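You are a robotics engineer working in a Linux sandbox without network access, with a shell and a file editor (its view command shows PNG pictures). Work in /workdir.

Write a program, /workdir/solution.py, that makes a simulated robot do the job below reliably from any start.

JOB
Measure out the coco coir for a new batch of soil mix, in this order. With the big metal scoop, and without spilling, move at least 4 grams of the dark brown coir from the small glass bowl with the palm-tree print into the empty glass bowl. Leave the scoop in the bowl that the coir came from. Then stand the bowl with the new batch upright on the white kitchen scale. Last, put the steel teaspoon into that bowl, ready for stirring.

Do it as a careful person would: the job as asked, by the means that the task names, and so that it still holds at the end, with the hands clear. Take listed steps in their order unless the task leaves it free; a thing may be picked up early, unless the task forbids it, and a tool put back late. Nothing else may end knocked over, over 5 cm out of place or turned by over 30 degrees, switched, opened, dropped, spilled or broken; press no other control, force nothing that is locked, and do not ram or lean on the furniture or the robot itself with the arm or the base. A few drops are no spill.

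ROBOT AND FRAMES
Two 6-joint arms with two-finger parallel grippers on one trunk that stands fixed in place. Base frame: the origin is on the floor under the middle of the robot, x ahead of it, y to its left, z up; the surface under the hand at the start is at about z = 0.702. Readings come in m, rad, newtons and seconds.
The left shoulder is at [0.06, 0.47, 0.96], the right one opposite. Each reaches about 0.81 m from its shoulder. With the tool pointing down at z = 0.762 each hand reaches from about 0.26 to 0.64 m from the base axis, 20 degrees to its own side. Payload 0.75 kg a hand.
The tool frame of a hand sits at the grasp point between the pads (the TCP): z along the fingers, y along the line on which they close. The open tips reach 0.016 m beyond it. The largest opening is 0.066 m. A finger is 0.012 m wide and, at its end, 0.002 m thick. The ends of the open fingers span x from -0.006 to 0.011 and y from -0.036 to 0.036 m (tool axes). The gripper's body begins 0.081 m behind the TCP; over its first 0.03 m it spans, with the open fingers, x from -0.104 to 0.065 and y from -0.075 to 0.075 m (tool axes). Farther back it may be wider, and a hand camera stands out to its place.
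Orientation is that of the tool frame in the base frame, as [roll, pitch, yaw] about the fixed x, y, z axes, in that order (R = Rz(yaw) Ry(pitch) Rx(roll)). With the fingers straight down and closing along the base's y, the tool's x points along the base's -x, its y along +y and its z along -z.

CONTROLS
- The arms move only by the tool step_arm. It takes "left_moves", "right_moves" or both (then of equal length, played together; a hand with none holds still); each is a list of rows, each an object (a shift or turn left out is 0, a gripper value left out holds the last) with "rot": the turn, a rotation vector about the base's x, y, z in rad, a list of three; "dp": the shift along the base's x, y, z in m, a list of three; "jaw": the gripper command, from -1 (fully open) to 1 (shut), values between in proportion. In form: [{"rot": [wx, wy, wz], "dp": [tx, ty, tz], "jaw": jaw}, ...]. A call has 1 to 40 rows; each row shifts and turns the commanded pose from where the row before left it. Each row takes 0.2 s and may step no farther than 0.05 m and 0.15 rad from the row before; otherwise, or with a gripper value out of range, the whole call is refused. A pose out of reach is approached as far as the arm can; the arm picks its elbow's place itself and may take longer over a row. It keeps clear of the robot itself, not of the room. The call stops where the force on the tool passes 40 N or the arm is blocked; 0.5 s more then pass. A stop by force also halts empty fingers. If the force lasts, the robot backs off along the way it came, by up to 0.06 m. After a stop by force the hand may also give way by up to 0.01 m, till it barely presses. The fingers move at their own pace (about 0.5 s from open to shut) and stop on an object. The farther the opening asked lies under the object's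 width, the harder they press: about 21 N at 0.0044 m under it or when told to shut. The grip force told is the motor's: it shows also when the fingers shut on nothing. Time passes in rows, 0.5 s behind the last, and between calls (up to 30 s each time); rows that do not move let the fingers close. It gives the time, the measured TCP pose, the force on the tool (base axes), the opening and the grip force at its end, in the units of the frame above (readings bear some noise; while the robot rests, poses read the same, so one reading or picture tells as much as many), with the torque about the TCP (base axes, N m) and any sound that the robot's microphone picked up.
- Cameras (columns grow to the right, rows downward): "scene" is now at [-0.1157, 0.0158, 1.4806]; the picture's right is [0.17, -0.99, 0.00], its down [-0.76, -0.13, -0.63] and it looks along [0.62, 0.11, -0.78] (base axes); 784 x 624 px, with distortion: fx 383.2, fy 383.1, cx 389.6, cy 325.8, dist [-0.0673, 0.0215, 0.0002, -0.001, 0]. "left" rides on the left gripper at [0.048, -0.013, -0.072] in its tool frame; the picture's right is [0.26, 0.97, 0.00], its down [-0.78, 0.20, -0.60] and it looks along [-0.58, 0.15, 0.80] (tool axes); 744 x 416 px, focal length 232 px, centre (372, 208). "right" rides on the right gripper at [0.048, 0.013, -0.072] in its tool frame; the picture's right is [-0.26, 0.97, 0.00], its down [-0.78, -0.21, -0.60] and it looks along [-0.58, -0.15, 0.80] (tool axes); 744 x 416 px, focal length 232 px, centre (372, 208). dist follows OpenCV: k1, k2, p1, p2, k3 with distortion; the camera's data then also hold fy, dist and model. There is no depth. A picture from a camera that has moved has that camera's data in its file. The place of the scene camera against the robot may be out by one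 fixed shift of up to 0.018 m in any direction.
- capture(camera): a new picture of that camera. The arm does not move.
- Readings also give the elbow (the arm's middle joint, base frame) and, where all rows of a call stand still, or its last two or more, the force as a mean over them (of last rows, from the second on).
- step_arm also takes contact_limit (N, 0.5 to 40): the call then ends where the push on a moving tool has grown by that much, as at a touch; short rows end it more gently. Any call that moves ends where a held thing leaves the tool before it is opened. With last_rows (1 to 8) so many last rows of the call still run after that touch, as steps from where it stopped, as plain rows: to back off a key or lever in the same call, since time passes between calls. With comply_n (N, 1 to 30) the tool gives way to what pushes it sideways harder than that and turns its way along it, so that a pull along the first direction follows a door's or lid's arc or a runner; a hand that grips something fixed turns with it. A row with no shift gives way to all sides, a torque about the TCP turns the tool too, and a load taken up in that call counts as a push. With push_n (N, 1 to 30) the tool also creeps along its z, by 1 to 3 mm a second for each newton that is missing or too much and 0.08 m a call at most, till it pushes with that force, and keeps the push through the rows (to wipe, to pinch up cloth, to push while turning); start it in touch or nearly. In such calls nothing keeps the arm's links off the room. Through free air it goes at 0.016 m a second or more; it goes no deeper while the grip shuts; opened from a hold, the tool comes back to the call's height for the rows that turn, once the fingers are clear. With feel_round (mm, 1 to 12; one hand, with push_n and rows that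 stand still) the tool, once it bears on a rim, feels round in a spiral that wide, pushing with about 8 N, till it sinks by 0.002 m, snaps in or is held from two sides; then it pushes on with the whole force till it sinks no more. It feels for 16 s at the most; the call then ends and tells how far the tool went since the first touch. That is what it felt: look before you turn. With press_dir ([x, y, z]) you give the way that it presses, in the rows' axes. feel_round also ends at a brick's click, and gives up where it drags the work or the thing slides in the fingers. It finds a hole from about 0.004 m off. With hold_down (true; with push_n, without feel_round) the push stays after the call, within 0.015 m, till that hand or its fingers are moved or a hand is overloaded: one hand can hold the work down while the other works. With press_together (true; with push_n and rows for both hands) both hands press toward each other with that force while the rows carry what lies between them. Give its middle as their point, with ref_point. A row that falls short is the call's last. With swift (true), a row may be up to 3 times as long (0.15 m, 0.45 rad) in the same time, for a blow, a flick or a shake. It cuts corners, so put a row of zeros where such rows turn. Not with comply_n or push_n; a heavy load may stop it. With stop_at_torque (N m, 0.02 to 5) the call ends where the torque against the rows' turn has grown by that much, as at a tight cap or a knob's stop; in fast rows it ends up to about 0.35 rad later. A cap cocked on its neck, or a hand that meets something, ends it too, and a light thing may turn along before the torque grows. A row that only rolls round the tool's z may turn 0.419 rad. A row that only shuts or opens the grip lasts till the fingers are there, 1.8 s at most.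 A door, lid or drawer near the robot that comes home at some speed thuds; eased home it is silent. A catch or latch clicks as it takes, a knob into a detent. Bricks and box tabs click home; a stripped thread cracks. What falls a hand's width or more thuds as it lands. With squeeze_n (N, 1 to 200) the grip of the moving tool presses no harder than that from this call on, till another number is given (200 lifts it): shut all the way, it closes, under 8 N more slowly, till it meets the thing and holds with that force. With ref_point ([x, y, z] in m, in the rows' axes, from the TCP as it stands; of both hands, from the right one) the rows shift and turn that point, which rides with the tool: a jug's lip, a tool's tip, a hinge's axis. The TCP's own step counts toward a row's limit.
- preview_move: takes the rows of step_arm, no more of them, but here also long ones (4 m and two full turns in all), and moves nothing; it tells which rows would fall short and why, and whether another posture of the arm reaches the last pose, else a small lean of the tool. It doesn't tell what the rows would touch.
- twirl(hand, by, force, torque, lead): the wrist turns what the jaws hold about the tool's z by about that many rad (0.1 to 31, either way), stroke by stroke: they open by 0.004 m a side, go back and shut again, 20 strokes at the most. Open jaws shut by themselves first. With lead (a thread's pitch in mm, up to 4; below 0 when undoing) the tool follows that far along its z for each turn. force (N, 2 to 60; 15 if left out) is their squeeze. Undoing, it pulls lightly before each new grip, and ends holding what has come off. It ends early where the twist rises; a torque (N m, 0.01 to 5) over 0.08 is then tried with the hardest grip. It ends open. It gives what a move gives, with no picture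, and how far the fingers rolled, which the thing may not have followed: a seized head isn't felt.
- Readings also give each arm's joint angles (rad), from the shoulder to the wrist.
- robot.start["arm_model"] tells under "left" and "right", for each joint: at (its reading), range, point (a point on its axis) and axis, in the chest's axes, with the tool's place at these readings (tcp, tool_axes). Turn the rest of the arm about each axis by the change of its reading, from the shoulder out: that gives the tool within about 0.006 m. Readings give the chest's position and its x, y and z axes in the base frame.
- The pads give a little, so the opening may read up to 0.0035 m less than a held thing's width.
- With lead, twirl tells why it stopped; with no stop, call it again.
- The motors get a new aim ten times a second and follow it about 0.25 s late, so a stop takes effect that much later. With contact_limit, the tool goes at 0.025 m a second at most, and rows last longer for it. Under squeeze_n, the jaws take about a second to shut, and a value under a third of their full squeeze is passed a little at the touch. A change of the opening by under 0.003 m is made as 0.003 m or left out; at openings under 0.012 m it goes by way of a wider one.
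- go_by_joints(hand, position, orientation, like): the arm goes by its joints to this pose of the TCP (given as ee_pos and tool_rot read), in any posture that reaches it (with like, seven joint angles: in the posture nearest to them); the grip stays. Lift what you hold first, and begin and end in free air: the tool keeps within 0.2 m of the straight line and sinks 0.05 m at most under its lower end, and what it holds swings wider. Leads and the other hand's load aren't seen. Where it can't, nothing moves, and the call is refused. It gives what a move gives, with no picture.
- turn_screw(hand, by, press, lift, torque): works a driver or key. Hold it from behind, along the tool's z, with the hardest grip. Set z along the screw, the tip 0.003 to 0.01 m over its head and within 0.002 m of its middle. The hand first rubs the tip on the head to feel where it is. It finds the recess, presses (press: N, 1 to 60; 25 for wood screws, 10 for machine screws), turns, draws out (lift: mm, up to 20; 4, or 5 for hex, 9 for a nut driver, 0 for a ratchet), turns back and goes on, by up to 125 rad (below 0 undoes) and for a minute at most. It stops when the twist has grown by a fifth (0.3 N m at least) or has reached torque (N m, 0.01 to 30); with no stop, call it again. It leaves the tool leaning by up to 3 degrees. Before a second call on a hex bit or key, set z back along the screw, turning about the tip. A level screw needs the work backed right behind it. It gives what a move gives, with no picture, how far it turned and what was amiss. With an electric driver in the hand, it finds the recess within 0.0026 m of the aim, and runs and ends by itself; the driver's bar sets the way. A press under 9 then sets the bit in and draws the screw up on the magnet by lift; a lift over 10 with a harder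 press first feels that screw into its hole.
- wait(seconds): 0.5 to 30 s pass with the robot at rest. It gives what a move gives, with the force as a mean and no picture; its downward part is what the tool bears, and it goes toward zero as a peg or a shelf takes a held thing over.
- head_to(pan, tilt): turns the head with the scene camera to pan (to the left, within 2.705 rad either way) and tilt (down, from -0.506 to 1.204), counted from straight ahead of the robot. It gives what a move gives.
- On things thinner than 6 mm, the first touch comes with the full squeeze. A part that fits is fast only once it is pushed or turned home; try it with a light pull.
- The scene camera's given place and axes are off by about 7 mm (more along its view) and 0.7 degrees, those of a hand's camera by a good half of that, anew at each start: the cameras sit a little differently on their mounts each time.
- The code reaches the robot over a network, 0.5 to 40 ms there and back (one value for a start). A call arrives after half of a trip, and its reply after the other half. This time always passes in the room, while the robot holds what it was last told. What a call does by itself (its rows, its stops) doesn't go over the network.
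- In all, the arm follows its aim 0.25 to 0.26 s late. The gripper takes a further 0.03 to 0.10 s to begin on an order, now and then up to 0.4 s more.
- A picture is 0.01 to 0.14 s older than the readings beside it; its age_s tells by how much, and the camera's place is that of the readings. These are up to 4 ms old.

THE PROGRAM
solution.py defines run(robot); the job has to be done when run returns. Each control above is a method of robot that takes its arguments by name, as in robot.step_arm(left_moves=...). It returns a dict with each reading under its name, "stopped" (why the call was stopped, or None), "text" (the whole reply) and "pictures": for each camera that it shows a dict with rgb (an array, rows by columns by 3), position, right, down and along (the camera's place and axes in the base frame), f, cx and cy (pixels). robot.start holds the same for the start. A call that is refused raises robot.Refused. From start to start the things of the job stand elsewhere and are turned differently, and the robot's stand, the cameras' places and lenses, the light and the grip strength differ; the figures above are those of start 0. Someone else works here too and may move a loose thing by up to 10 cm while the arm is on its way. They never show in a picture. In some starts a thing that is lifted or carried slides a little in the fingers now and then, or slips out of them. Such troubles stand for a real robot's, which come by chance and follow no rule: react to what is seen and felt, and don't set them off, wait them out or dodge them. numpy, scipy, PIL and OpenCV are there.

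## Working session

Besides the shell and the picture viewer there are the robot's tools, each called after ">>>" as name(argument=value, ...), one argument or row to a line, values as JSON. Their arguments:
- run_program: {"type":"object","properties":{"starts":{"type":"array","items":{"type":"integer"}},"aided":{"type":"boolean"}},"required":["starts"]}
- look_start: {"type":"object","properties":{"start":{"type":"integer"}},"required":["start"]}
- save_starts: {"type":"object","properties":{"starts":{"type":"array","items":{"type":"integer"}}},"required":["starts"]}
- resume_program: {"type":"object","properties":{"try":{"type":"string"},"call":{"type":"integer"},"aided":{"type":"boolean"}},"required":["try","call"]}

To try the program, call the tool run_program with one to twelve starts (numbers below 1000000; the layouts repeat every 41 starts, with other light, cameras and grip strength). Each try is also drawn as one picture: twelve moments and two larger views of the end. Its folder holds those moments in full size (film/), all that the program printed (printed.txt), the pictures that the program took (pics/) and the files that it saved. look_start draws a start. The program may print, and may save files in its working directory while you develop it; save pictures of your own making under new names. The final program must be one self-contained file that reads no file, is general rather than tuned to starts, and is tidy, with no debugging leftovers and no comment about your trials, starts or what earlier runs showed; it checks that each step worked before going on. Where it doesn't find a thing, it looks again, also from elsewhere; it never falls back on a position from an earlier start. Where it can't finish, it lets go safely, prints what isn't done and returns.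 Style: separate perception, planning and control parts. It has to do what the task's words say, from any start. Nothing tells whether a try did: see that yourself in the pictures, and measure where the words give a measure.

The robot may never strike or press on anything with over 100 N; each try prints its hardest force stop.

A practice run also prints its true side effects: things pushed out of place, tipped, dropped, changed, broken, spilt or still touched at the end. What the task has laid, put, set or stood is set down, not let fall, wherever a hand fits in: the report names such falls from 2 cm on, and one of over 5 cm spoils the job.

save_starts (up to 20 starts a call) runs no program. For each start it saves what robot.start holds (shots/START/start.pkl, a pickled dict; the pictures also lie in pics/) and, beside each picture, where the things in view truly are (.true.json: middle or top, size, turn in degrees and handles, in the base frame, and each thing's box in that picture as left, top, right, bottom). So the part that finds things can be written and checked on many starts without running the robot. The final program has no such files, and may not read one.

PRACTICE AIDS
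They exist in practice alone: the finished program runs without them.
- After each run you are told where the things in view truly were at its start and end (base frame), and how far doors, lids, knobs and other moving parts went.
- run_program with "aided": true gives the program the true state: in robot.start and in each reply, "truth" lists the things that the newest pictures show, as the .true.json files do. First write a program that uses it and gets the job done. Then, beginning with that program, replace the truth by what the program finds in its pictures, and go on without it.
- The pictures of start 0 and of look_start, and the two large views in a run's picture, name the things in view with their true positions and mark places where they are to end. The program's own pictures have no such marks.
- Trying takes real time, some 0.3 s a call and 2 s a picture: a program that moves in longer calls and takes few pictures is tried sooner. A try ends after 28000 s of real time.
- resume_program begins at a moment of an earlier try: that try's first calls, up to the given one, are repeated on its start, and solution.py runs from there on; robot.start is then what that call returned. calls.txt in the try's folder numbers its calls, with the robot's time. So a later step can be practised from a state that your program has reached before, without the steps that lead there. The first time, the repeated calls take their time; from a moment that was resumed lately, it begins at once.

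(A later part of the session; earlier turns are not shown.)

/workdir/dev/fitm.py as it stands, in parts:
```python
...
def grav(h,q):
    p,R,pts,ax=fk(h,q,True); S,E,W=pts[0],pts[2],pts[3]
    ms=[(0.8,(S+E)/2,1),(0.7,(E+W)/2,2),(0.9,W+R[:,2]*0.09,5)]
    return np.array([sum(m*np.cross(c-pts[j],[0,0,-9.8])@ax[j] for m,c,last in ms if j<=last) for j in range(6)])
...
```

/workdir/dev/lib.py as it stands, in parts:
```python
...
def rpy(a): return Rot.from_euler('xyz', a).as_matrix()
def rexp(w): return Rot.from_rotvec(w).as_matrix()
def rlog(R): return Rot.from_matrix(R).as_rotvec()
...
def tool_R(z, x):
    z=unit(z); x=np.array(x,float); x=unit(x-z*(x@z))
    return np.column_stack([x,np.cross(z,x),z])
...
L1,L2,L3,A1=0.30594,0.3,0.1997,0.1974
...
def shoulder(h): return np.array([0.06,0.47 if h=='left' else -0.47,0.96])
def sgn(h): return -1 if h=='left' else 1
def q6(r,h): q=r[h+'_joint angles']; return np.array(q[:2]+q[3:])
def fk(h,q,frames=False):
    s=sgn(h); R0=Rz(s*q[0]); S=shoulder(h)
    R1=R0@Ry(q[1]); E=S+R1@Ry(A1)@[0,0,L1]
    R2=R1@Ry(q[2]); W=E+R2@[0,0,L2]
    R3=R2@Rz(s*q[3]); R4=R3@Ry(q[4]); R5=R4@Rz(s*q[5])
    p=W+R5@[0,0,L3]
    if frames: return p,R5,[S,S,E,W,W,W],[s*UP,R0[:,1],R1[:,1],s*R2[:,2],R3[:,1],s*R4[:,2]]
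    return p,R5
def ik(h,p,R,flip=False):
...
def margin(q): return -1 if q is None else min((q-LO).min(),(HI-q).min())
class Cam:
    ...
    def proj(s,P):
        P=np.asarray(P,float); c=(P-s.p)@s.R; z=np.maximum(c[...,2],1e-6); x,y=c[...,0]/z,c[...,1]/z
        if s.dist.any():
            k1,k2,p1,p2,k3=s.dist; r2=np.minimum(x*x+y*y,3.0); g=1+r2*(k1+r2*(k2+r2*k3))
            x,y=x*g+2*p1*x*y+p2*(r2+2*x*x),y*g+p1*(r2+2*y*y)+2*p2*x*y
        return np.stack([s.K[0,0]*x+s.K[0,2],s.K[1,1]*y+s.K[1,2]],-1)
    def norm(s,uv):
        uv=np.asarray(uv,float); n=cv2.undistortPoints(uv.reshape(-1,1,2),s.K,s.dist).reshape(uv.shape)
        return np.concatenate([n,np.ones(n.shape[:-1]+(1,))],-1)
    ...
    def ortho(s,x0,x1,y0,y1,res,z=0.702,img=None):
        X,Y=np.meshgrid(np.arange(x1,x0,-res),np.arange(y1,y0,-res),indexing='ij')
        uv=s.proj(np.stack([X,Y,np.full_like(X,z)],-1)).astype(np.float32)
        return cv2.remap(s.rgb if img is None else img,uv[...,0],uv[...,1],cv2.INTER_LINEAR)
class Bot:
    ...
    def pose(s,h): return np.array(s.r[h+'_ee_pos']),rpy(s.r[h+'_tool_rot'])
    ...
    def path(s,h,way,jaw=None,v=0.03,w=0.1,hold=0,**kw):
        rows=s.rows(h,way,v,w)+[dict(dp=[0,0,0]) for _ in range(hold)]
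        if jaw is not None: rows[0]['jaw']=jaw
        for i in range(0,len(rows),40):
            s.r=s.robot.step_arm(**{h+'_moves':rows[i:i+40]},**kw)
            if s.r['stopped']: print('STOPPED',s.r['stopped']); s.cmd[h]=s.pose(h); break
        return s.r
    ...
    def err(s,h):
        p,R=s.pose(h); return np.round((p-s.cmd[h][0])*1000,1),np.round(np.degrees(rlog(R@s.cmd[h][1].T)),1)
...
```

```bash
cd /workdir; cat > dev/cal.py <<'E'
import sys; sys.path.insert(0,'/workdir/dev')
from lib import *
TABLE=0.702
def features(c,mask):
    sift=cv2.SIFT_create(1200,contrastThreshold=0.015)
    g=cv2.createCLAHE(2.0,(6,6)).apply(cv2.cvtColor(c.rgb,cv2.COLOR_RGB2GRAY))
    out=[]
    k,d=sift.detectAndCompute(g,mask); out.append((np.array([p.pt for p in k]).reshape(-1,2)-0.25,d))
    res=0.0013; x0,x1,y0,y1=0.14,0.8,-0.6,0.55
    o=c.ortho(x0,x1,y0,y1,res,img=g); m=cv2.erode(c.ortho(x0,x1,y0,y1,res,img=mask),np.ones((9,9)))
    k,d=sift.detectAndCompute(o,m); q=np.array([p.pt for p in k]).reshape(-1,2)-0.25
    out.append((c.proj(np.c_[x1-q[:,1]*res,y1-q[:,0]*res,np.full(len(q),TABLE)]),d))
    R=[]
    for uv,d in out:
        if len(uv)<3: R.append(None); continue
        n=c.norm(uv+OFF); R.append((n/np.linalg.norm(n,axis=1,keepdims=True),np.sqrt(d/(d.sum(1,keepdims=True)+1e-9))))
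    return R
OFF=0.5
def match(f1,f2):
    S=f1[1]@f2[1].T; i=np.arange(len(S)); j=S.argmax(1); s1=S[i,j]; back=S.argmax(0); S[i,j]=-1
    ok=(1-s1<0.64*(1-S.max(1)))&(back[j]==i)
    return f1[0][i[ok]],f2[0][j[ok]]
def collect(L):
    cams=[Cam(l['pic']) for l in L]; masks={'scene':np.full((624,784),255,np.uint8)}
    for h in ('left','right'):
        st=np.array([c.rgb.max(-1) for c,l in zip(cams,L) if l['cam']==h])
        if len(st): masks[h]=255-cv2.dilate(cv2.morphologyEx((np.percentile(st,85,axis=0)<105).astype(np.uint8)*255,cv2.MORPH_CLOSE,np.ones((15,15))),np.ones((9,9)))
    F=[features(c,masks[l['cam']]) for c,l in zip(cams,L)]; M={}
    for i in range(len(L)):
        for j in range(i):
            m=[match(a,b) for a,b in zip(F[i],F[j]) if a and b]
            M[i,j]=(np.concatenate([x[0] for x in m]),np.concatenate([x[1] for x in m]))
    return M
def rv(w):
    return cv2.Rodrigues(np.asarray(w,float))[0]
def fkm(h,q):
    s=sgn(h); c,n=np.cos,np.sin
    Z=lambda a:np.array([[c(a),-n(a),0],[n(a),c(a),0],[0,0,1]]); Y=lambda a:np.array([[c(a),0,n(a)],[0,1,0],[-n(a),0,c(a)]])
    R0=Z(s*q[0]); R2=R0@Y(q[1]+q[2]); R=R2@Z(s*q[3])@Y(q[4])@Z(s*q[5])
    return shoulder(h)+(R0@Y(q[1]+A1))[:,2]*L1+R2[:,2]*L2+R[:,2]*L3,R
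NP=26
SIG=np.array([0.03,0.015,0.015,0.06,0.03,0.06]+[0.005]*3+[0.005]*3+[0.005]*6+[0.002]*3+[0.002]*3+[0.005]*2)
def armpose(h,q,y):
    q2=q+y[:6]+y[12:18]*(q-[0.8,0.5,1.4,0,1.2,0.6])
    p,R=fkm(h,q2); return p+y[18:21],R
def solve(L,M,use=None,free=12,x0=None):
    use=list(range(len(L))) if use is None else use
    pairs=[(i,j) for (i,j) in M if i in use and j in use and len(M[i,j][0])>=10]
    I=np.concatenate([np.full(len(M[k][0]),k[0]) for k in pairs]); J=np.concatenate([np.full(len(M[k][0]),k[1]) for k in pairs])
    A=np.concatenate([M[k][0] for k in pairs]); B=np.concatenate([M[k][1] for k in pairs])
    if len(I)>15000: k=np.random.default_rng(0).choice(len(I),15000,replace=False); I,J,A,B=I[k],J[k],A[k],B[k]
    D={}
    for i in use:
        l=L[i]; c=Cam(l['pic']); h=l['cam']
        if h=='scene': D[i]=(h,c.p,c.R); continue
        tp=np.array(l['r'][h+'_ee_pos']); Rt=rpy(l['r'][h+'_tool_rot']); D[i]=(h,Rt.T@(c.p-tp),Rt.T@c.R,ik(h,tp,Rt,q6(l['r'],h)[4]<0))
    def poses(x):
        P=np.zeros((len(L),3)); R=np.zeros((len(L),3,3))
        for i,d in D.items():
            if d[0]=='scene': P[i],R[i]=d[1]+x[:3],rv(x[3:6])@d[2]; continue
            y=x[6+NP*(d[0]=='left'):][:NP]; p,r=armpose(d[0],d[3],y); P[i],R[i]=p+r@(d[1]+y[6:9]),r@rv(y[9:12])@d[2]
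        return P,R
    def res(x):
        P,R=poses(x); a=np.einsum('nij,nj->ni',R[I],A); b=np.einsum('nij,nj->ni',R[J],B); t=P[J]-P[I]
        na=np.cross(t,a); nb=np.cross(t,b); epi=(na*b).sum(1)/np.sqrt((na**2).sum(1)+(nb**2).sum(1))
        da=(TABLE-P[I,2])/np.minimum(a[:,2],-0.05); db=(TABLE-P[J,2])/np.minimum(b[:,2],-0.05)
        gap=(a*da[:,None]-b*db[:,None]-t)[:,:2]/np.sqrt(da**2+db**2)[:,None]
        return np.c_[epi,gap]*232
    sig=np.r_[[0.015]*3,[0.012]*3,SIG,SIG]; idx=np.r_[np.arange(6+free),6+NP+np.arange(free)]
    x=np.zeros(len(sig)) if x0 is None else x0.copy()
    for sc in ([30,20,12,8,5,3,2,1.5] if x0 is None else [])+[1,1,0.7,0.5,0.5,0.5]:
        r=res(x); Jc=np.stack([(res(x+1e-5*np.eye(len(x))[k])-r).ravel()/1e-5 for k in idx],1)
        w=np.zeros_like(r); w[:,0]=1/(1+(r[:,0]/sc)**2)**2
        pl=np.hypot(r[:,1],r[:,2]); w[:,1]=w[:,2]=0.3/(1+(pl/(sc*1.5))**2)**2
        w=w.ravel()*0.3/sc**2; H=(Jc*w[:,None]).T@Jc+np.diag(1/sig[idx]**2)
        x[idx]-=np.linalg.solve(H,Jc.T@(w*r.ravel())+x[idx]/sig[idx]**2)
    r=res(x); pl=np.hypot(r[:,1],r[:,2])
    return x,poses(x),dict(n=len(I),good=int((abs(r[:,0])<1).sum()),med=round(float(np.median(abs(r[abs(r[:,0])<2,0]))),3),plane=int((pl<1).sum()))
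if __name__=='__main__':
    np.set_printoptions(suppress=True,precision=2,linewidth=200,sign=' ',floatmode='fixed')
    import os,cal
    for run in sys.argv[1:]:
        L=pickle.load(open(f'runs/{run}/log.pkl','rb')); f=f'runs/{run}/M.pkl'
        t=time.time()
        if not os.path.exists(f): pickle.dump(collect(L),open(f,'wb'))
        M=pickle.load(open(f,'rb')); print('match time',time.time()-t)
        x=None
        for free in (12,18,21):
            t=time.time(); x,_,st=solve(L,M,free=free,x0=x); print(run,free,st,round(time.time()-t,1),'scene',x[:3]*1000,np.degrees(x[3:6]))
            for k in (0,1):
                y=x[6+NP*k:][:NP]; print('   off',np.degrees(y[:6]),'mount',y[6:9]*1000,np.degrees(y[9:12]),'gain%',y[12:18]*100,'base',y[18:21]*1000)
            pickle.dump(x,open(f'runs/{run}/x{free}.pkl','wb'))
E
export OMP_NUM_THREADS=1 OPENBLAS_NUM_THREADS=1; (python3 dev/cal.py 005_start0 > view/a.txt &  python3 dev/cal.py 005_start3 005_start7 > view/b.txt; wait); cat view/a.txt view/b.txt
```

```text
match time 17.354697942733765
005_start0 12 {'n': 15000, 'good': 6378, 'med': 0.219, 'plane': 2951} 2.3 scene [-4.71  6.31 -7.71] [ 0.49  0.32 -0.46]
   off [-0.47 -0.42  0.46 -0.46  0.85  3.36] mount [ 2.67 -1.22 -3.64] [-0.12 -0.30  0.03] gain% [ 0.00  0.00  0.00  0.00  0.00  0.00] base [ 0.00  0.00  0.00]
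   off [ 1.71  0.41 -0.91 -3.08 -1.09  2.11] mount [-7.12  1.09  2.32] [-0.20  0.14 -0.02] gain% [ 0.00  0.00  0.00  0.00  0.00  0.00] base [ 0.00  0.00  0.00]
005_start0 18 {'n': 15000, 'good': 6398, 'med': 0.197, 'plane': 3029} 1.3 scene [-5.47  4.98 -8.67] [ 0.51  0.21 -0.45]
   off [-0.57 -0.26  0.24 -0.48  0.96  3.35] mount [ 2.83 -1.21 -3.73] [-0.11 -0.33  0.03] gain% [ 0.10  0.10  0.19 -0.00  0.03 -0.04] base [ 0.00  0.00  0.00]
   off [ 1.70  0.69 -1.38 -3.08 -0.92  2.08] mount [-7.03  1.16  2.49] [-0.19  0.11 -0.02] gain% [-0.07 -0.15  0.17 -0.16 -0.06  0.01] base [ 0.00  0.00  0.00]
005_start0 21 {'n': 15000, 'good': 6394, 'med': 0.186, 'plane': 3062} 1.5 scene [ -3.66   4.72 -10.83] [ 0.52  0.26 -0.38]
   off [-0.56 -0.34  0.42 -0.49  0.93  3.33] mount [ 2.77 -1.46 -3.70] [-0.14 -0.34  0.03] gain% [ 0.03 -0.00 -0.02 -0.05 -0.04 -0.01] base [ 0.43  1.93 -0.69]
   off [ 1.58  0.38 -1.02 -3.09 -0.94  2.07] mount [-7.15  1.44  2.26] [-0.16  0.12 -0.02] gain% [-0.08 -0.08 -0.04 -0.20 -0.12  0.01] base [-0.35 -2.02 -1.86]
match time 16.939218282699585
005_start3 12 {'n': 15000, 'good': 6304, 'med': 0.226, 'plane': 2595} 2.2 scene [-5.45 -3.63  4.00] [ 0.53  0.32  0.39]
   off [ 2.35  0.24 -0.10 -6.03 -1.32 -0.36] mount [-2.29  0.21  4.13] [ 0.01 -0.03 -0.01] gain% [ 0.00  0.00  0.00  0.00  0.00  0.00] base [ 0.00  0.00  0.00]
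   off [ 0.66  0.03 -0.10 -2.45  0.26 -1.58] mount [ 3.17 -4.31 -7.03] [-0.08 -0.08  0.03] gain% [ 0.00  0.00  0.00  0.00  0.00  0.00] base [ 0.00  0.00  0.00]
005_start3 18 {'n': 15000, 'good': 6339, 'med': 0.225, 'plane': 2600} 1.3 scene [-4.43 -3.38  3.59] [ 0.52  0.32  0.34]
   off [ 2.27  0.38 -0.24 -6.04 -1.32 -0.36] mount [-2.14  0.22  3.92] [ 0.02 -0.06 -0.01] gain% [-0.06 -0.19 -0.00  0.08  0.11 -0.02] base [ 0.00  0.00  0.00]
   off [ 0.64  0.27 -0.40 -2.44  0.30 -1.60] mount [ 2.84 -4.35 -7.71] [-0.08 -0.05  0.03] gain% [-0.10 -0.02  0.16  0.12  0.07 -0.07] base [ 0.00  0.00  0.00]
005_start3 21 {'n': 15000, 'good': 6384, 'med': 0.204, 'plane': 2646} 1.4 scene [-1.49 -3.44  1.68] [ 0.55  0.41  0.32]
   off [ 2.15  0.44 -0.14 -6.04 -1.34 -0.37] mount [-2.14 -0.03  4.34] [-0.01 -0.06 -0.01] gain% [-0.11 -0.31 -0.20 -0.08 -0.02  0.01] base [-0.29  2.84  0.82]
   off [ 0.53  0.36 -0.15 -2.43  0.20 -1.60] mount [ 2.82 -4.04 -6.85] [-0.05 -0.05  0.03] gain% [-0.08 -0.21 -0.15 -0.10 -0.12 -0.07] base [ 0.32 -2.77  2.80]
match time 14.500696420669556
005_start7 12 {'n': 15000, 'good': 6167, 'med': 0.24, 'plane': 2798} 2.1 scene [ 5.84  3.08 -7.06] [ 0.63 -0.40  0.78]
   off [ 0.44  0.19 -0.04 -0.82 -1.07 -2.98] mount [ 6.27  1.13  0.33] [-0.27 -0.04 -0.00] gain% [ 0.00  0.00  0.00  0.00  0.00  0.00] base [ 0.00  0.00  0.00]
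   off [ 0.55  0.35 -0.81 -2.02  1.09  3.35] mount [ 3.00 -0.97 -5.49] [ 0.02 -0.05 -0.01] gain% [ 0.00  0.00  0.00  0.00  0.00  0.00] base [ 0.00  0.00  0.00]
005_start7 18 {'n': 15000, 'good': 6163, 'med': 0.224, 'plane': 2925} 1.2 scene [ 7.02  2.72 -5.29] [ 0.63 -0.31  0.74]
   off [ 0.35  0.24  0.01 -0.79 -1.15 -3.00] mount [ 6.04  1.15 -1.06] [-0.26  0.02 -0.01] gain% [ 0.09  0.39  0.26  0.38  0.29 -0.02] base [ 0.00  0.00  0.00]
   off [ 0.57  0.41 -0.98 -2.02  1.17  3.33] mount [ 3.01 -0.93 -5.25] [ 0.03 -0.08 -0.02] gain% [-0.06  0.05  0.13 -0.14  0.00 -0.06] base [ 0.00  0.00  0.00]
005_start7 21 {'n': 15000, 'good': 6163, 'med': 0.222, 'plane': 2935} 1.4 scene [ 8.09  3.38 -4.52] [ 0.61 -0.22  0.71]
   off [ 0.30  0.41 -0.03 -0.79 -1.19 -2.99] mount [ 5.92  1.08 -0.48] [-0.28  0.04 -0.01] gain% [ 0.06  0.27  0.17  0.25  0.16 -0.01] base [-0.41  0.63  2.00]
   off [ 0.56  0.42 -0.88 -2.01  1.13  3.32] mount [ 2.98 -0.80 -4.88] [ 0.05 -0.07 -0.02] gain% [-0.03 -0.02  0.02 -0.22 -0.07 -0.05] base [ 0.26 -0.68  0.97]
```

```bash
cd /workdir; cat > dev/cal2.py <<'E'
import sys; sys.path.insert(0,'/workdir/dev')
from cal import *
np.set_printoptions(suppress=True,precision=2,linewidth=200,sign=' ',floatmode='fixed')
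from fitm0 import grav
def run(runname,names):
    L=pickle.load(open(f'runs/{runname}/log.pkl','rb')); M=pickle.load(open(f'runs/{runname}/M.pkl','rb')); x0=pickle.load(open(f'runs/{runname}/x12.pkl','rb'))
    pairs=[k for k in M if len(M[k][0])>=10]
    I=np.concatenate([np.full(len(M[k][0]),k[0]) for k in pairs]); J=np.concatenate([np.full(len(M[k][0]),k[1]) for k in pairs])
    A=np.concatenate([M[k][0] for k in pairs]); B=np.concatenate([M[k][1] for k in pairs])
    D={}
    for i,l in enumerate(L):
        c=Cam(l['pic']); h=l['cam']
        if h=='scene': D[i]=(h,c.p,c.R); continue
        tp=np.array(l['r'][h+'_ee_pos']); Rt=rpy(l['r'][h+'_tool_rot']); q=ik(h,tp,Rt); D[i]=(h,Rt.T@(c.p-tp),Rt.T@c.R,q,grav(h,q),ik(h,*l['cmd'][h])-q)
    side=np.array([{'right':0,'left':1,'scene':2}[l['cam']] for l in L])
    blocks=dict(intr=([0.01,0.005,0.005,0.005]),link=[0.003]*2,sag=[0.005]*4,lash=[0.003]*6,base=[0.003]*3,tilt=[0.005]*2,lag=[0.2]*6)
    sig=list(SIG[:12]); pos={}
    for n,s in blocks.items(): pos[n]=slice(len(sig),len(sig)+len(s)); sig+=[v if n in names else 0 for v in s]
    N=len(sig); sig=np.r_[[0.015]*3,[0.012]*3,sig,sig]; idx=np.flatnonzero(sig)
    x=np.zeros(len(sig)); x[:18]=x0[:18]; x[6+N:18+N]=x0[6+NP:18+NP]
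    def res(x):
        P=np.zeros((len(L),3)); R=np.zeros((len(L),3,3))
        for i,d in D.items():
            if d[0]=='scene': P[i],R[i]=d[1]+x[:3],rv(x[3:6])@d[2]; continue
            h=d[0]; y=x[6+N*(h=='left'):][:N]; q=d[3]+y[:6]+np.r_[0,y[pos['sag']],0]*d[4]+y[pos['lash']]*np.tanh(d[5]/0.003)+y[pos['lag']]*d[5]
            p,r=fkm(h,q); R0=rv([0,0,sgn(h)*q[0]]); p=p+y[pos['base']]+(R0@rv([0,q[1]+A1,0]))[:,2]*y[pos['link']][0]+(R0@rv([0,q[1]+q[2],0]))[:,2]*y[pos['link']][1]
            T=rv(np.r_[y[pos['tilt']],0]); p=shoulder(h)+T@(p-shoulder(h)); r=T@r
            P[i],R[i]=p+r@(d[1]+y[6:9]),r@rv(y[9:12])@d[2]
        K=np.array([x[6:][pos['intr']],x[6+N:][pos['intr']],np.zeros(4)])
        def adj(A,I):
            k=K[side[I]]; n=A[:,:2]/A[:,2:]; n=n*(1+k[:,:1]+k[:,3:]*(n**2).sum(1,keepdims=True))+k[:,1:3]; n=np.c_[n,np.ones(len(n))]; return n/np.linalg.norm(n,axis=1,keepdims=True)
        a=np.einsum('nij,nj->ni',R[I],adj(A,I)); b=np.einsum('nij,nj->ni',R[J],adj(B,J)); t=P[J]-P[I]
        na=np.cross(t,a); nb=np.cross(t,b); epi=(na*b).sum(1)/np.sqrt((na**2).sum(1)+(nb**2).sum(1))
        da=(TABLE-P[I,2])/np.minimum(a[:,2],-0.05); db=(TABLE-P[J,2])/np.minimum(b[:,2],-0.05)
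        gap=(a*da[:,None]-b*db[:,None]-t)[:,:2]/np.sqrt(da**2+db**2)[:,None]
        return np.c_[epi,gap]*232
    k=np.flatnonzero(abs(res(x)[:,0])<2.5); k=np.random.default_rng(0).choice(k,min(len(k),12000),replace=False); I,J,A,B=I[k],J[k],A[k],B[k]
    for sc in [1,0.7,0.5,0.5,0.5,0.5,0.5]:
        r=res(x); Jc=np.stack([(res(x+1e-5*np.eye(len(x))[k])-r).ravel()/1e-5 for k in idx],1)
        w=np.zeros_like(r); w[:,0]=1/(1+(r[:,0]/sc)**2)**2
        pl=np.hypot(r[:,1],r[:,2]); w[:,1]=w[:,2]=0.3/(1+(pl/(sc*1.5))**2)**2
        w=w.ravel()*0.3/sc**2; H=(Jc*w[:,None]).T@Jc+np.diag(1/sig[idx]**2)
        x[idx]-=np.linalg.solve(H,Jc.T@(w*r.ravel())+x[idx]/sig[idx]**2)
    r=res(x); pl=np.hypot(r[:,1],r[:,2])
    print(runname,names,'med %.3f'%np.median(abs(r[:,0])),'plane',(pl<1).sum(),'scene',x[:3]*1000)
    for k in (0,1):
        y=x[6+N*k:][:N]; print('    ',np.degrees(y[:6]),y[6:9]*1000,*[(n,y[pos[n]]*1000) for n in names])
for r in sys.argv[1:]:
    for names in ([],['intr'],['sag'],['link','base','tilt'],['lash'],['intr','sag','lash']): run(r,names)
E
sed -n '1,8p' dev/fitm.py > dev/fitm0.py
export OMP_NUM_THREADS=1 OPENBLAS_NUM_THREADS=1; (python3 dev/cal2.py 005_start0 > view/a.txt &  python3 dev/cal2.py 005_start3 > view/b.txt; wait); cat view/a.txt view/b.txt
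```

```text
005_start0 [] med 0.224 plane 5227 scene [-4.61  6.68 -7.64]
     [-0.47 -0.44  0.47 -0.45  0.85  3.35] [ 2.63 -1.18 -3.55]
     [ 1.70  0.42 -0.91 -3.08 -1.08  2.09] [-7.08  1.19  2.24]
005_start0 ['intr'] med 0.221 plane 5241 scene [-4.72  6.64 -7.78]
     [-0.47 -0.44  0.47 -0.45  0.84  3.35] [ 2.88 -0.76 -3.69] ('intr', array([-0.91, -0.97,  1.33, -0.30]))
     [ 1.70  0.41 -0.91 -3.08 -1.08  2.09] [-6.96  1.04  1.79] ('intr', array([-0.62,  0.63, -1.15, -0.90]))
005_start0 ['sag'] med 0.204 plane 5344 scene [-4.35  6.38 -8.32]
     [-0.54 -0.09  0.37 -0.48  0.92  3.35] [ 2.91 -1.29 -3.75] ('sag', array([-0.37, -0.66, -0.40,  0.22]))
     [ 1.69  0.84 -1.12 -3.08 -0.95  2.06] [-6.96  1.31  2.83] ('sag', array([-0.64, -0.64,  3.78,  4.01]))
005_start0 ['link', 'base', 'tilt'] med 0.185 plane 5395 scene [-3.29  6.04 -5.97]
     [-0.48 -0.38  0.42 -0.49  0.92  3.32] [ 2.93 -1.41 -3.37] ('link', array([ 1.15,  1.00])) ('base', array([ 0.87,  0.66,  0.99])) ('tilt', array([-0.15,  2.36]))
     [ 1.46  0.03 -0.99 -3.13 -0.86  2.02] [-6.86  1.44  1.64] ('link', array([ 0.70,  0.98])) ('base', array([-0.74, -0.90, -0.49])) ('tilt', array([ 3.63,  6.38]))
005_start0 ['lash'] med 0.218 plane 5226 scene [-4.64  6.73 -7.80]
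     [-0.48 -0.40  0.40 -0.44  0.88  3.35] [ 2.70 -1.08 -3.43] ('lash', array([-0.21, -0.18, -0.09, -0.06, -0.52, -0.11]))
     [ 1.69  0.48 -0.98 -3.10 -1.07  2.09] [-7.04  1.32  2.04] ('lash', array([ 0.07,  0.09,  0.23,  0.04,  0.17,  0.29]))
005_start0 ['intr', 'sag', 'lash'] med 0.197 plane 5345 scene [-4.09  6.28 -8.70]
     [-0.55 -0.17  0.31 -0.46  0.91  3.34] [ 3.07 -0.84 -3.81] ('intr', array([-1.04, -0.80,  0.95, -0.34])) ('sag', array([-0.28, -0.09,  0.10,  0.00])) ('lash', array([-0.18, -0.03, -0.11,  0.00, -0.31, -0.00]))
     [ 1.73  0.78 -1.07 -3.09 -0.96  2.07] [-6.84  1.19  2.77] ('intr', array([-1.22,  0.20,  1.22, -1.08])) ('sag', array([-0.63, -0.70,  4.69,  5.84])) ('lash', array([-0.20, -0.03, -0.03,  0.08,  0.35,  0.19]))
005_start3 [] med 0.228 plane 4408 scene [-3.74 -4.60  4.71]
     [ 2.38  0.22 -0.10 -6.03 -1.31 -0.35] [-2.30  0.26  4.25]
     [ 0.64  0.02 -0.10 -2.44  0.29 -1.58] [ 3.27 -4.16 -7.16]
005_start3 ['intr'] med 0.227 plane 4419 scene [-3.55 -4.16  4.79]
     [ 2.37  0.23 -0.11 -6.04 -1.30 -0.36] [-2.45  0.43  4.04] ('intr', array([-0.09, -0.97, -0.78,  0.08]))
     [ 0.64  0.02 -0.12 -2.44  0.30 -1.57] [ 4.07 -4.42 -8.10] ('intr', array([-3.49, -0.34,  0.03, -1.31]))
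005_start3 ['sag'] med 0.228 plane 4449 scene [-3.56 -4.69  4.43]
     [ 2.33  0.47 -0.39 -6.04 -1.32 -0.35] [-2.14  0.31  3.85] ('sag', array([-0.31,  0.88, -1.51, -2.98]))
     [ 0.60  0.29 -0.07 -2.41  0.33 -1.59] [ 3.26 -4.40 -7.72] ('sag', array([-0.27, -1.14, -2.22, -0.50]))
005_start3 ['link', 'base', 'tilt'] med 0.199 plane 4576 scene [-4.67 -2.42  4.62]
     [ 2.12  0.11 -0.09 -6.03 -1.30 -0.38] [-2.09  0.12  4.80] ('link', array([ 0.89,  0.94])) ('base', array([-0.57,  2.03,  1.42])) ('tilt', array([-6.69, -1.58]))
     [ 0.51  0.04 -0.05 -2.43  0.24 -1.62] [ 3.62 -4.11 -6.55] ('link', array([ 1.14,  0.81])) ('base', array([ 0.77, -1.94,  1.39])) ('tilt', array([ 1.30, -0.43]))
005_start3 ['lash'] med 0.227 plane 4450 scene [-3.40 -4.58  4.64]
     [ 2.37  0.29 -0.17 -6.04 -1.27 -0.35] [-2.25  0.25  4.21] ('lash', array([-0.10, -0.28,  0.13,  0.14,  0.30, -0.18]))
     [ 0.64  0.05 -0.14 -2.44  0.30 -1.58] [ 3.08 -4.20 -7.18] ('lash', array([-0.27, -0.17, -0.02,  0.03, -0.04,  0.17]))
005_start3 ['intr', 'sag', 'lash'] med 0.225 plane 4511 scene [-3.12 -4.47  4.70]
     [ 2.32  0.44 -0.30 -6.04 -1.28 -0.35] [-2.33  0.43  3.15] ('intr', array([-0.70, -0.59, -2.01,  0.00])) ('sag', array([-0.17,  0.33, -1.41, -2.85])) ('lash', array([-0.28, -0.24,  0.04,  0.14,  0.21, -0.11]))
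     [ 0.63  0.29 -0.01 -2.41  0.36 -1.60] [ 3.58 -4.68 -8.77] ('intr', array([-2.68,  0.49, -1.65, -1.40])) ('sag', array([-0.20, -1.75, -2.04,  0.03])) ('lash', array([-0.29, -0.15, -0.00,  0.04, -0.19,  0.27]))
```

```bash
cd /workdir; cat > dev/v2.py <<'E'
import sys; sys.path.insert(0,'/workdir/dev')
from lib import *
from fitm0 import grav
np.set_printoptions(suppress=True,precision=1,linewidth=200,sign=' ',floatmode='fixed')
for run in ('005_start0','005_start3','005_start7'):
  L=pickle.load(open(f'runs/{run}/log.pkl','rb'))
  for h in ('right','left'):
    Q=np.array([q6(l['r'],h) for l in L if l['cam']==h]); C=np.array([ik(h,*l['cmd'][h]) for l in L if l['cam']==h])
    E=(C-Q)[1:]*1000; dq=np.diff(C,axis=0); G=np.array([grav(h,q) for q in Q])[1:]
    # direction at the end of the cartesian path
    cm=[l['cmd'][h] for l in L if l['cam']==h]
    de=np.array([C[k+1]-ik(h,cm[k+1][0]+(cm[k][0]-cm[k+1][0])*0.15,rexp(0.15*rlog(cm[k][1]@cm[k+1][1].T))@cm[k+1][1]) for k in range(len(cm)-1)])
    out=[]
    for j in range(6):
        ok=abs(de[:,j])>0.015; A=np.c_[np.sign(de[ok,j]),np.ones(ok.sum())]; x=np.linalg.lstsq(A,E[ok,j],rcond=None)[0]
        out.append('%5.1f %5.1f (%.1f)'%(x[0],x[1],np.std(E[ok,j]-A@x)))
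    print(run,h[0],' | '.join(out))
    if run=='005_start0' and h=='right':
        for e,d,g in list(zip(E,de,G))[:12]: print(e,d*100,g)
E
python3 dev/v2.py
```

```text
005_start0 r   0.3   4.2 (5.8) |  14.3   1.3 (10.9) |  11.0 -11.7 (16.7) |   1.1  -8.3 (13.7) |   7.8  -1.5 (16.2) |   0.5   8.1 (13.6)
[  6.5  21.2 -35.2  -6.5   4.4   6.2] [ 1.6  3.0 -7.3  5.3 -5.4 -3.9] [ 0.0  7.8  3.7 -0.1  0.0  0.0]
[ 2.1 -3.1 -3.5 -5.4 -6.9  1.8] [-4.3 -6.9 11.2  3.3 -4.1 -1.8] [ 0.0  4.6  3.1 -0.1  0.0  0.0]
[ 13.1  -3.6  16.1 -25.8 -33.9  13.7] [  1.3   6.9 -12.8  -6.5   6.6 -20.2] [ 0.0  7.6  3.5  0.1 -0.1  0.0]
[ 13.2 -15.3   7.7 -17.7 -27.9  22.4] [ 7.1 -4.5  7.0  1.7 -6.3 10.7] [ 0.0  5.4  3.3 -0.1 -0.0  0.0]
[  4.6  15.2 -19.7 -18.9   1.7  11.2] [ -0.3  13.1 -25.4  -0.9  13.7   3.7] [ 0.0  8.4  3.6 -0.0 -0.0  0.0]
[ 16.4  -4.7  17.2 -38.4 -30.3  44.6] [ -4.1 -13.6  15.9  -2.0  -8.5  -4.1] [ 0.0  3.1  3.5  0.1  0.2  0.0]
[  2.1  21.6 -29.5   2.2  15.4   2.1] [  2.4  11.7 -18.6   5.0   4.1  14.6] [ 0.0  7.5  3.9 -0.1  0.2 -0.0]
[-4.1 11.6 -2.1 -3.1  8.2  4.9] [-1.4  0.0  6.2 -8.2  7.1 -2.0] [ 0.0  6.7  3.1  0.2 -0.4 -0.0]
[  7.0  -3.8  -0.1 -20.6 -13.8  -8.7] [ -4.7  17.8 -29.8  12.5  14.4 -16.9] [ 0.0  8.8  3.5 -0.2 -0.2 -0.0]
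[  0.2 -17.7  -2.5  -6.0  -0.8   1.5] [-5.1 -6.7  9.0 -1.9 -6.1 21.6] [ 0.0  6.1  3.4 -0.2 -0.0 -0.0]
[  3.0  28.8 -50.4  -3.0  27.6  -3.5] [  7.5  17.2 -29.7  -6.1  14.3  -1.0] [ 0.0  8.8  3.7  0.1  0.0 -0.0]
[  1.4  -5.4 -12.8  -1.7  10.9  10.1] [ 0.5 -4.3 10.6 -1.1  2.5  0.7] [ 0.0  6.5  2.9  0.1 -0.4 -0.0]
005_start0 l   0.4   3.0 (5.6) |  16.5 -11.2 (4.3) |   9.8  -3.1 (7.2) |   0.7  -6.6 (13.9) |   3.9  -3.4 (11.1) |  -4.0   6.5 (11.9)
005_start3 r   1.4  -0.2 (6.3) |  12.4  -3.3 (7.6) |   8.6  -4.5 (8.9) |   1.8  -4.2 (14.3) |   6.4  -2.3 (9.2) |  -0.9   4.2 (12.4)
005_start3 l   0.9   2.1 (7.2) |  18.2  -7.9 (4.4) |   8.3  -4.0 (8.9) |   0.4 -10.4 (18.9) |   4.1  -3.0 (12.2) |  -6.2   9.4 (15.5)
005_start7 r   2.2   1.4 (6.9) |   9.0  -8.8 (9.4) |   4.1   6.9 (13.0) |   1.7  -5.1 (13.8) |   4.2  -6.3 (12.0) |  -0.3   6.3 (14.6)
005_start7 l   1.2   1.9 (6.3) |  18.7 -12.8 (5.8) |   7.9   2.5 (7.5) |   1.7  -8.6 (17.3) |   1.2  -2.9 (12.7) |  -4.0   7.5 (14.1)
```

```bash
cd /workdir; cat > solution.py <<'E'
import sys; sys.path.insert(0,'/workdir/dev')
from lib import *
def run(robot):
    np.set_printoptions(suppress=True,precision=1,linewidth=200,sign=' ',floatmode='fixed')
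    f=open('out.txt','w')
    b=Bot(robot); h='right'
    D=tool_R([0,0,-1],[-1,0,0])
    b.go('left',[0.25,0.5,1.05],D)
    q0=np.array([0.7,0.35,1.5,0,1.2,0.5])
    def go(q,tag,**kw):
        b.go(h,*fk(h,q),**kw); qm=ik(h,*b.pose(h))
        print(tag,(q-qm)*1000,b.err(h)[0],b.r[h+'_contact_force'],file=f,flush=True)
    go(q0,'home'); go(q0,'again')
    for j in (0,1,2,3,4,5):
        for d in (0.01,0.02,0.04,0.1,0.09,0.08,0.06,0.0):
            q=q0.copy(); q[j]+=d*(-1 if j==1 else 1); go(q,f'j{j} {d:.2f}')
    for k in range(3):
        go(q0+[0.3,-0.3,0.2,0.4,-0.3,0.6],'far',v=0.045,w=0.14); go(q0,'home',v=0.045,w=0.14)
    for k in range(2):
        go(q0+[0.3,-0.3,0.2,0.4,-0.3,0.6],'far',v=0.01,w=0.03); go(q0,'home',v=0.01,w=0.03)
    b.r=robot.wait(seconds=3); print((q0-ik(h,*b.pose(h)))*1000,file=f)
    f.close()
E
```

```text
(no output)
```

>>> run_program(
  starts=[0],
  aided=true,
)

```text
start 0: the program ran to its end; ended at 76 s after 62 calls; force stops 0; side effects: none; picture: runs/006_start0/film.png
truly, at the start (base frame, m): flour scoop middle [0.262, -0.164, 0.723], turned 142.0 degrees; small palm-print bowl middle [0.46, -0.07, 0.738], turned -90.0 degrees; medium palm-print bowl middle [0.37, 0.1, 0.742], turned -90.0 degrees; kitchen scale pan top [0.338, 0.29, 0.72], turned -90.0 degrees; teaspoon middle [0.554, 0.096, 0.709], turned 19.0 degrees; kitchen scale tare button middle [0.234, 0.235, 0.721], slid to -0.0 (shut 0.0, open 0.002); kitchen scale middle [0.32, 0.29, 0.711], turned -90.0 degrees; small nursery pot middle [0.495, -0.27, 0.744], turned -90.0 degrees
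truly, at the end (base frame, m): flour scoop middle [0.262, -0.164, 0.723], turned 142.0 degrees; small palm-print bowl middle [0.46, -0.07, 0.738], turned -90.0 degrees; medium palm-print bowl middle [0.37, 0.1, 0.742], turned -90.0 degrees; kitchen scale pan top [0.338, 0.29, 0.72], turned -90.0 degrees; teaspoon middle [0.554, 0.096, 0.709], turned 19.0 degrees; small nursery pot middle [0.495, -0.27, 0.744], turned -90.0 degrees; potted climbing plant middle [0.69, -0.22, 0.815], turned -90.0 degrees; kitchen scale middle [0.32, 0.29, 0.711], turned -90.0 degrees; plain glass tumbler middle [0.515, 0.475, 0.745], turned -20.0 degrees; kitchen scale tare button middle [0.234, 0.235, 0.721], slid to -0.0 (shut 0.0, open 0.002)
truly, parts that move: kitchen scale tare button slides from 0 (shut) to 2 (open) mm: -0 at the start, -0 to -0 on the way, -0 at the end
```

```bash
cd /workdir; cat $(ls -d runs/* | tail -1)/out.txt
```

```text
home [  2.7  23.8  -5.4 -12.0  -6.1   6.5] [-2.4 -0.7  9.3] [1.7, 1.8, 6.7]
again [  3.1  22.8  -6.6 -12.0  -3.8   7.0] [-2.2 -0.8  8.5] [1.6, 2.3, 7.1]
j0 0.01 [ 10.0  21.2 -11.9 -14.0   4.0   7.7] [-0.3 -3.0  6.3] [3.7, 2.9, 6.3]
j0 0.02 [  8.1  20.8 -12.2 -11.6   4.7   6.9] [-0.6 -2.6  6.0] [0.0, -1.3, 3.1]
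j0 0.04 [  8.4  21.5 -14.6 -11.7   6.4   8.4] [-0.6 -2.9  5.6] [4.1, 3.1, 6.3]
j0 0.10 [  8.7  19.5 -16.5 -12.1   9.3   6.8] [-0.4 -3.0  4.2] [3.7, 3.0, 5.9]
j0 0.09 [  3.0  20.1 -18.0 -12.3  10.3   9.1] [-2.5 -1.2  4.0] [-1.2, -0.9, 2.4]
j0 0.08 [  5.0  20.7 -19.8 -14.4  12.3  11.9] [-2.2 -1.6  3.8] [-5.3, -3.5, -0.5]
j0 0.06 [  3.1  19.5 -17.6 -11.8   3.3  10.7] [-3.4 -2.2  3.7] [-8.1, -7.9, -1.2]
j0 0.00 [  3.9  19.6 -17.4 -14.7   2.1  11.4] [-3.7 -1.9  3.8] [-12.4, -10.6, -4.0]
j1 0.01 [  5.0  10.7 -18.3 -13.2   0.1   9.9] [-3.9 -3.0 -0.7] [-11.3, -8.2, -5.9]
j1 0.02 [  5.4   0.6 -17.4 -13.2  -0.7  10.4] [-3.8 -3.2 -5.1] [-1.5, -2.0, -2.7]
j1 0.04 [  5.5 -18.9 -15.7 -11.0  -2.9  11.6] [ -3.6  -3.6 -13.7] [5.1, 3.3, -4.4]
j1 0.10 [  5.0 -21.7 -12.4 -10.5  -2.2  10.1] [ -2.2  -2.3 -14.2] [3.8, 2.3, -5.3]
j1 0.09 [  4.8 -10.0 -13.7 -12.6  -0.3   9.7] [-2.7 -2.1 -9.2] [0.0, 0.8, -5.6]
j1 0.08 [  4.7  -0.7 -12.9 -12.5   4.0   9.9] [-2.0 -1.5 -4.4] [6.7, 5.1, 2.0]
j1 0.06 [  5.0  19.3 -13.2 -15.4   3.5  11.1] [-2.6 -1.5  4.8] [-4.9, -3.9, 2.2]
j1 0.00 [  5.9  26.1 -12.6 -13.8   2.9  11.6] [-1.8 -1.7  8.3] [-2.4, -1.8, 4.8]
j2 0.01 [  6.4  21.7  -8.3 -15.6   3.7  12.4] [-0.9 -0.8  7.6] [3.4, 2.8, 6.6]
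j2 0.02 [  6.4  21.2 -11.1 -16.0   5.8  12.1] [-1.2 -1.0  6.5] [3.6, 2.8, 5.7]
j2 0.04 [  5.2  19.7  -9.5 -12.9   3.8  11.2] [-1.1 -0.9  6.1] [4.4, 3.0, 5.6]
j2 0.10 [  5.2  20.1  -7.7 -12.8   4.7  10.4] [-0.5 -0.2  6.6] [3.8, 2.4, 3.9]
j2 0.09 [  5.6  20.2 -18.7 -13.4   0.1  11.0] [-3.7 -3.0  3.6] [-11.1, -8.6, -1.1]
j2 0.08 [  5.8  19.7 -26.0 -13.2   4.8  11.2] [-4.7 -4.0  1.3] [-7.0, -6.3, 0.1]
j2 0.06 [  5.9  20.3 -22.4 -12.4   5.2  11.2] [-3.6 -3.4  2.6] [-13.1, -10.5, -3.6]
j2 0.00 [  5.5  20.6 -26.2 -11.9   4.0   9.9] [-4.5 -4.2  1.6] [-11.7, -11.2, -4.5]
j3 0.01 [  5.1  19.3 -20.1 -11.7   3.0  11.0] [-3.4 -3.2  2.9] [-14.1, -12.1, -5.0]
j3 0.02 [  5.1  17.6 -17.4 -10.5   1.1  10.8] [-3.0 -3.1  2.9] [-11.1, -9.0, -2.1]
j3 0.04 [  4.6  17.9 -17.7  -5.5   3.6   8.4] [-2.3 -3.3  3.0] [-4.4, -4.2, 0.5]
j3 0.10 [  4.9  16.4 -15.4  -4.9   1.1   6.2] [-2.0 -3.4  3.0] [-11.1, -9.8, -2.5]
j3 0.09 [  4.9  16.7 -15.7 -18.1   1.9   5.3] [-3.4 -1.5  3.3] [-2.5, -3.1, 2.9]
j3 0.08 [  5.3  17.3 -16.5 -16.4   1.8  10.2] [-3.3 -2.0  3.2] [-5.8, -3.9, -0.8]
j3 0.06 [  5.1  17.0 -16.6 -13.2   2.7   5.8] [-2.9 -2.3  3.0] [-2.4, -2.2, 1.3]
j3 0.00 [  4.7  16.8 -16.3 -18.5   4.9   8.6] [-3.3 -1.1  2.9] [-5.5, -5.0, -1.3]
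j4 0.01 [  4.9  16.7 -16.2 -14.1  10.3   9.1] [-1.9 -1.1  3.0] [-5.6, -5.1, -1.8]
j4 0.02 [  4.9  16.5 -15.4 -13.1   6.7   9.1] [-2.2 -1.6  3.0] [-3.5, -2.1, -0.5]
j4 0.04 [  5.1  15.3 -14.4 -15.2   6.3  10.3] [-2.2 -1.2  2.8] [-5.1, -4.7, -1.4]
j4 0.10 [  4.9  17.2 -16.7 -10.3   7.6  10.3] [-2.1 -2.0  2.8] [-4.3, -4.0, -1.5]
j4 0.09 [  4.7  16.6 -15.7  -9.5  -5.5   9.9] [-3.8 -3.6  2.8] [-6.2, -6.3, 0.5]
j4 0.08 [  5.4  15.6 -14.3 -11.5  -4.7  11.2] [-3.4 -3.2  2.8] [-5.0, -3.4, 0.7]
j4 0.06 [  4.7  15.2 -14.3 -10.4  -3.3   8.5] [-3.3 -2.9  2.6] [0.6, -0.4, 2.4]
j4 0.00 [  4.8  15.8 -15.2 -11.2 -11.6   9.5] [-4.7 -4.1  2.5] [-10.0, -8.9, -0.4]
j5 0.01 [  4.6  14.4 -13.2 -14.7  -2.1  14.9] [-3.3 -2.0  2.6] [-1.6, -1.1, 0.9]
j5 0.02 [  4.5  14.4 -13.3 -13.6  -1.9  13.5] [-3.2 -2.1  2.6] [-5.5, -4.9, 0.1]
j5 0.04 [  4.6  14.2 -13.0 -11.3  -1.7   8.8] [-2.8 -2.4  2.6] [-0.2, -0.5, 1.8]
j5 0.10 [  3.8  15.4 -15.1 -10.3   4.7  16.0] [-2.4 -1.8  2.6] [4.3, 2.7, 4.6]
j5 0.09 [  3.6  15.5 -15.9 -10.3   5.4   5.9] [-2.5 -1.8  2.4] [4.4, 3.4, 4.8]
j5 0.08 [  3.8  15.4 -16.1 -10.6   5.6  -0.9] [-2.5 -1.8  2.3] [5.1, 4.5, 3.5]
j5 0.06 [  3.4  15.7 -17.1 -10.0   6.6   1.5] [-2.6 -1.8  2.2] [5.8, 3.3, 5.0]
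j5 0.00 [  4.1  14.9 -16.8 -13.7   7.2   6.3] [-2.7 -1.4  1.9] [-0.5, 0.0, 2.4]
far [  3.4 -19.9   1.7   7.3  -4.7  -1.9] [ 2.7 -0.3 -9.4] [10.4, 15.0, 3.5]
home [  2.9  21.3 -21.7 -18.2   3.6   4.6] [-5.1 -1.6  3.3] [-13.9, -11.2, -3.7]
far [  0.8 -18.2   2.5  14.4  -3.4 -10.9] [ 2.6 -0.2 -8.6] [10.5, 14.6, 2.9]
home [  1.3  21.8 -20.8 -18.3   8.1   3.4] [-4.7 -0.3  3.9] [-13.5, -10.4, -4.0]
far [ -2.3 -24.8  10.4  20.9  -5.4 -14.0] [ 3.0  1.5 -9.2] [9.8, 14.5, 4.2]
home [  6.3  21.8 -23.5 -17.6   4.4   7.8] [-4.3 -3.1  3.0] [-14.0, -11.3, -3.9]
far [ -1.0 -19.8   5.8  18.9  -9.0 -21.4] [ 2.1 -0.2 -8.8] [10.1, 14.1, 1.8]
home [  2.9  20.5 -22.0 -15.4   3.4   3.6] [-4.9 -2.1  2.8] [-14.1, -11.0, -3.1]
far [  1.4 -16.5  -1.0   9.5  -1.3  -8.4] [ 2.1 -0.4 -8.7] [10.8, 13.6, 3.2]
home [  1.3  23.1 -24.8 -17.6   5.9   2.9] [-5.8 -1.4  3.2] [-14.1, -11.0, -4.1]
[  1.9  22.4 -22.2 -16.6   5.7   3.2]
```

```bash
cd /workdir; cat > dev/design.py <<'E'
import sys; sys.path.insert(0,'/workdir/dev')
from cal import *
np.set_printoptions(suppress=True,precision=2,linewidth=200)
s=pickle.load(open('shots/0/start.pkl','rb'))
for h in ('left','right'):
    m=s['arm_model'][h]; P=np.array(m['point']); print(np.linalg.norm(P[3]-P[1]),np.linalg.norm(P[5]-P[3]),np.linalg.norm(np.array(m['tcp'])-P[5]))
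mount={}
for h in ('left','right'):
    c=Cam(s['pictures'][h]); Rt=rpy(s[h+'_tool_rot']); mount[h]=(Rt.T@(c.p-s[h+'_ee_pos']),Rt.T@c.R)
rng=np.random.default_rng(0); D=tool_R([0,0,-1],[-1,0,0])
X=np.c_[rng.uniform(0.18,0.72,250),rng.uniform(-0.55,0.45,250),np.full(250,0.702)]
L=pickle.load(open('runs/005_start0/log.pkl','rb')); sc=Cam(L[0]['pic'])
masks={}
for h in ('left','right'):
    st=np.array([l['pic']['rgb'].max(-1) for l in L if l['cam']==h]); masks[h]=cv2.dilate((np.percentile(st,85,axis=0)<105).astype(np.uint8),np.ones((15,15)))==0
sig=np.r_[[0.015]*3,[0.012]*3,SIG[:12],SIG[:12]]
def view(h,q):
    def pr(y):
        if h=='scene': p,R=sc.p+y[:3],rv(y[3:6])@sc.R
        else:
            t,r=fkm(h,q+y[:6]); p,R=t+r@(mount[h][0]+y[6:9]),r@rv(y[9:12])@mount[h][1]
        return p,R
    n=6 if h=='scene' else 12; p,R=pr(np.zeros(n)); c=(X-p)@R; uv=c[:,:2]/c[:,2:]*231.5+[372,208]
    if h=='scene': vis=(X[:,0]>0.26)*0.15
    else:
        vis=(c[:,2]>0)&(uv[:,0]>0)&(uv[:,0]<743)&(uv[:,1]>0)&(uv[:,1]<415); k=uv[vis].astype(int); vis[vis]=masks[h][k[:,1],k[:,0]]
        d=X-p; r=np.linalg.norm(d,axis=1); vis=vis*(r<0.6)*(-d[:,2]/r>0.5)*1.0
    J=np.zeros((len(X),2,30)); o={'scene':0,'right':6,'left':18}[h]
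    for k in range(n):
        p2,R2=pr(np.eye(n)[k]*1e-5); a=c@R2.T; J[:,:,o+k]=((p2+a*((0.702-p2[2])/a[:,2:]))-X)[:,:2]/1e-5
    J[vis==0]=0
    return vis/0.002**2,J
def cov(V):
    H=np.diag(1/sig**2); W=sum(v[0] for v in V)+1e-9; S=sum(v[0][:,None,None]*v[1] for v in V)
    for w,J in V: A=(J*np.sqrt(w)[:,None,None]).reshape(-1,30); H=H+A.T@A
    A=(S/np.sqrt(W)[:,None,None]).reshape(-1,30); return np.linalg.inv(H-A.T@A)
G=[]
for h in ('right','left'):
    n=0
    while n<20:
        p=np.array([rng.uniform(0.25,0.55),-sgn(h)*rng.uniform(-0.05,0.3),rng.uniform(0.72,0.85)]); t=rng.normal(0,0.4,2); q=ik(h,p,rexp([*t,0])@Rz(rng.uniform(-3,3))@D)
        if margin(q)<0.05: continue
        n+=1; J=np.zeros((3,30))
        for k in range(6): J[:,(6 if h=='right' else 18)+k]=(fkm(h,q+np.eye(6)[k]*1e-5)[0]-fkm(h,q)[0])/1e-5
        G.append(J)
G=np.concatenate(G)
C=[]
while len(C)<500:
    p=np.array([rng.uniform(0.22,0.45),-rng.uniform(-0.03,0.42),rng.uniform(0.91,1.02)]); t=rng.normal(0,0.45,2); R=rexp([*t,0])@Rz(rng.uniform(-3.1,3.1))@D; q=ik('right',p,R)
    if margin(q)<0.3 or abs(q[3])>0.9 or q[4]<0.5 or np.hypot(*t)>0.75 or abs(q[5])>2.4: continue
    q=np.round(q,1); p,R=fk('right',q)
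    if p[2]<0.9 or p[0]>0.46 or p[0]<0.22 or p[1]>0.04: continue
    v=[view('right',q),view('left',q)]
    if min((x[0]>0).sum() for x in v)<50: continue
    C.append((q,v))
base=[view('scene',None)]
cost=lambda sel:np.sqrt(np.einsum('ij,jk,ik',G,cov(base+[v for k in sel for v in C[k][1]]),G)/40)*1000
sel=list(rng.choice(len(C),7,replace=False)); print(cost(sel))
for it in range(2):
    for i in range(7):
        sel[i]=min(range(len(C)),key=lambda k:cost(sel[:i]+[k]+sel[i+1:]) if k not in sel[:i]+sel[i+1:] else 1e9)
    print(cost(sel))
for k in sorted(sel,key=lambda k:C[k][0][5]): p,R=fk('right',C[k][0]); print(C[k][0],p,R[:,2],R[:,0],(C[k][1][0][0]>0).sum())
E
export OMP_NUM_THREADS=1 OPENBLAS_NUM_THREADS=1; time python3 dev/design.py
```

```text
0.3058369663726084 0.30005427842308796 0.19972047967096412
0.305883932235742 0.3000178161376421 0.1997121428456467
0.5004939662654743
0.2627120100976521
0.254135980613082
[-0.1  0.1  1.9  0.5  1.1 -1.8] [ 0.45 -0.42  0.95] [ 0.13  0.42 -0.9 ] [-0.06 -0.9  -0.43] 73
[ 1.4  0.1  1.8 -0.7  1.6 -1.5] [ 0.24 -0.18  1.01] [ 0.59 -0.38 -0.71] [0.77 0.01 0.63] 114
[ 0.9  0.7  1.   0.   1.  -1.5] [0.45 0.02 0.93] [ 0.27  0.33 -0.9 ] [ 0.74 -0.67 -0.03] 92
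[ 0.3 -0.5  2.6  0.9  0.7 -0.7] [ 0.28 -0.3   0.95] [ 0.29  0.62 -0.73] [-0.84 -0.2  -0.5 ] 75
[ 0.4  0.5  1.2 -0.2  1.9 -0.2] [ 0.45 -0.35  0.98] [-0.33 -0.34 -0.88] [-0.75 -0.46  0.47] 80
[0.7 0.7 1.1 0.7 1.4 0.2] [ 0.38 -0.03  0.93] [-0.41  0.48 -0.77] [-0.89 -0.41  0.22] 129
[ 1.1  0.7  1.  -0.6  1.4  1.2] [ 0.41 -0.03  0.95] [ 0.52 -0.2  -0.83] [-0.85 -0.05 -0.53] 95
real	0m8.248s
user	0m7.926s
sys	0m0.127s
```

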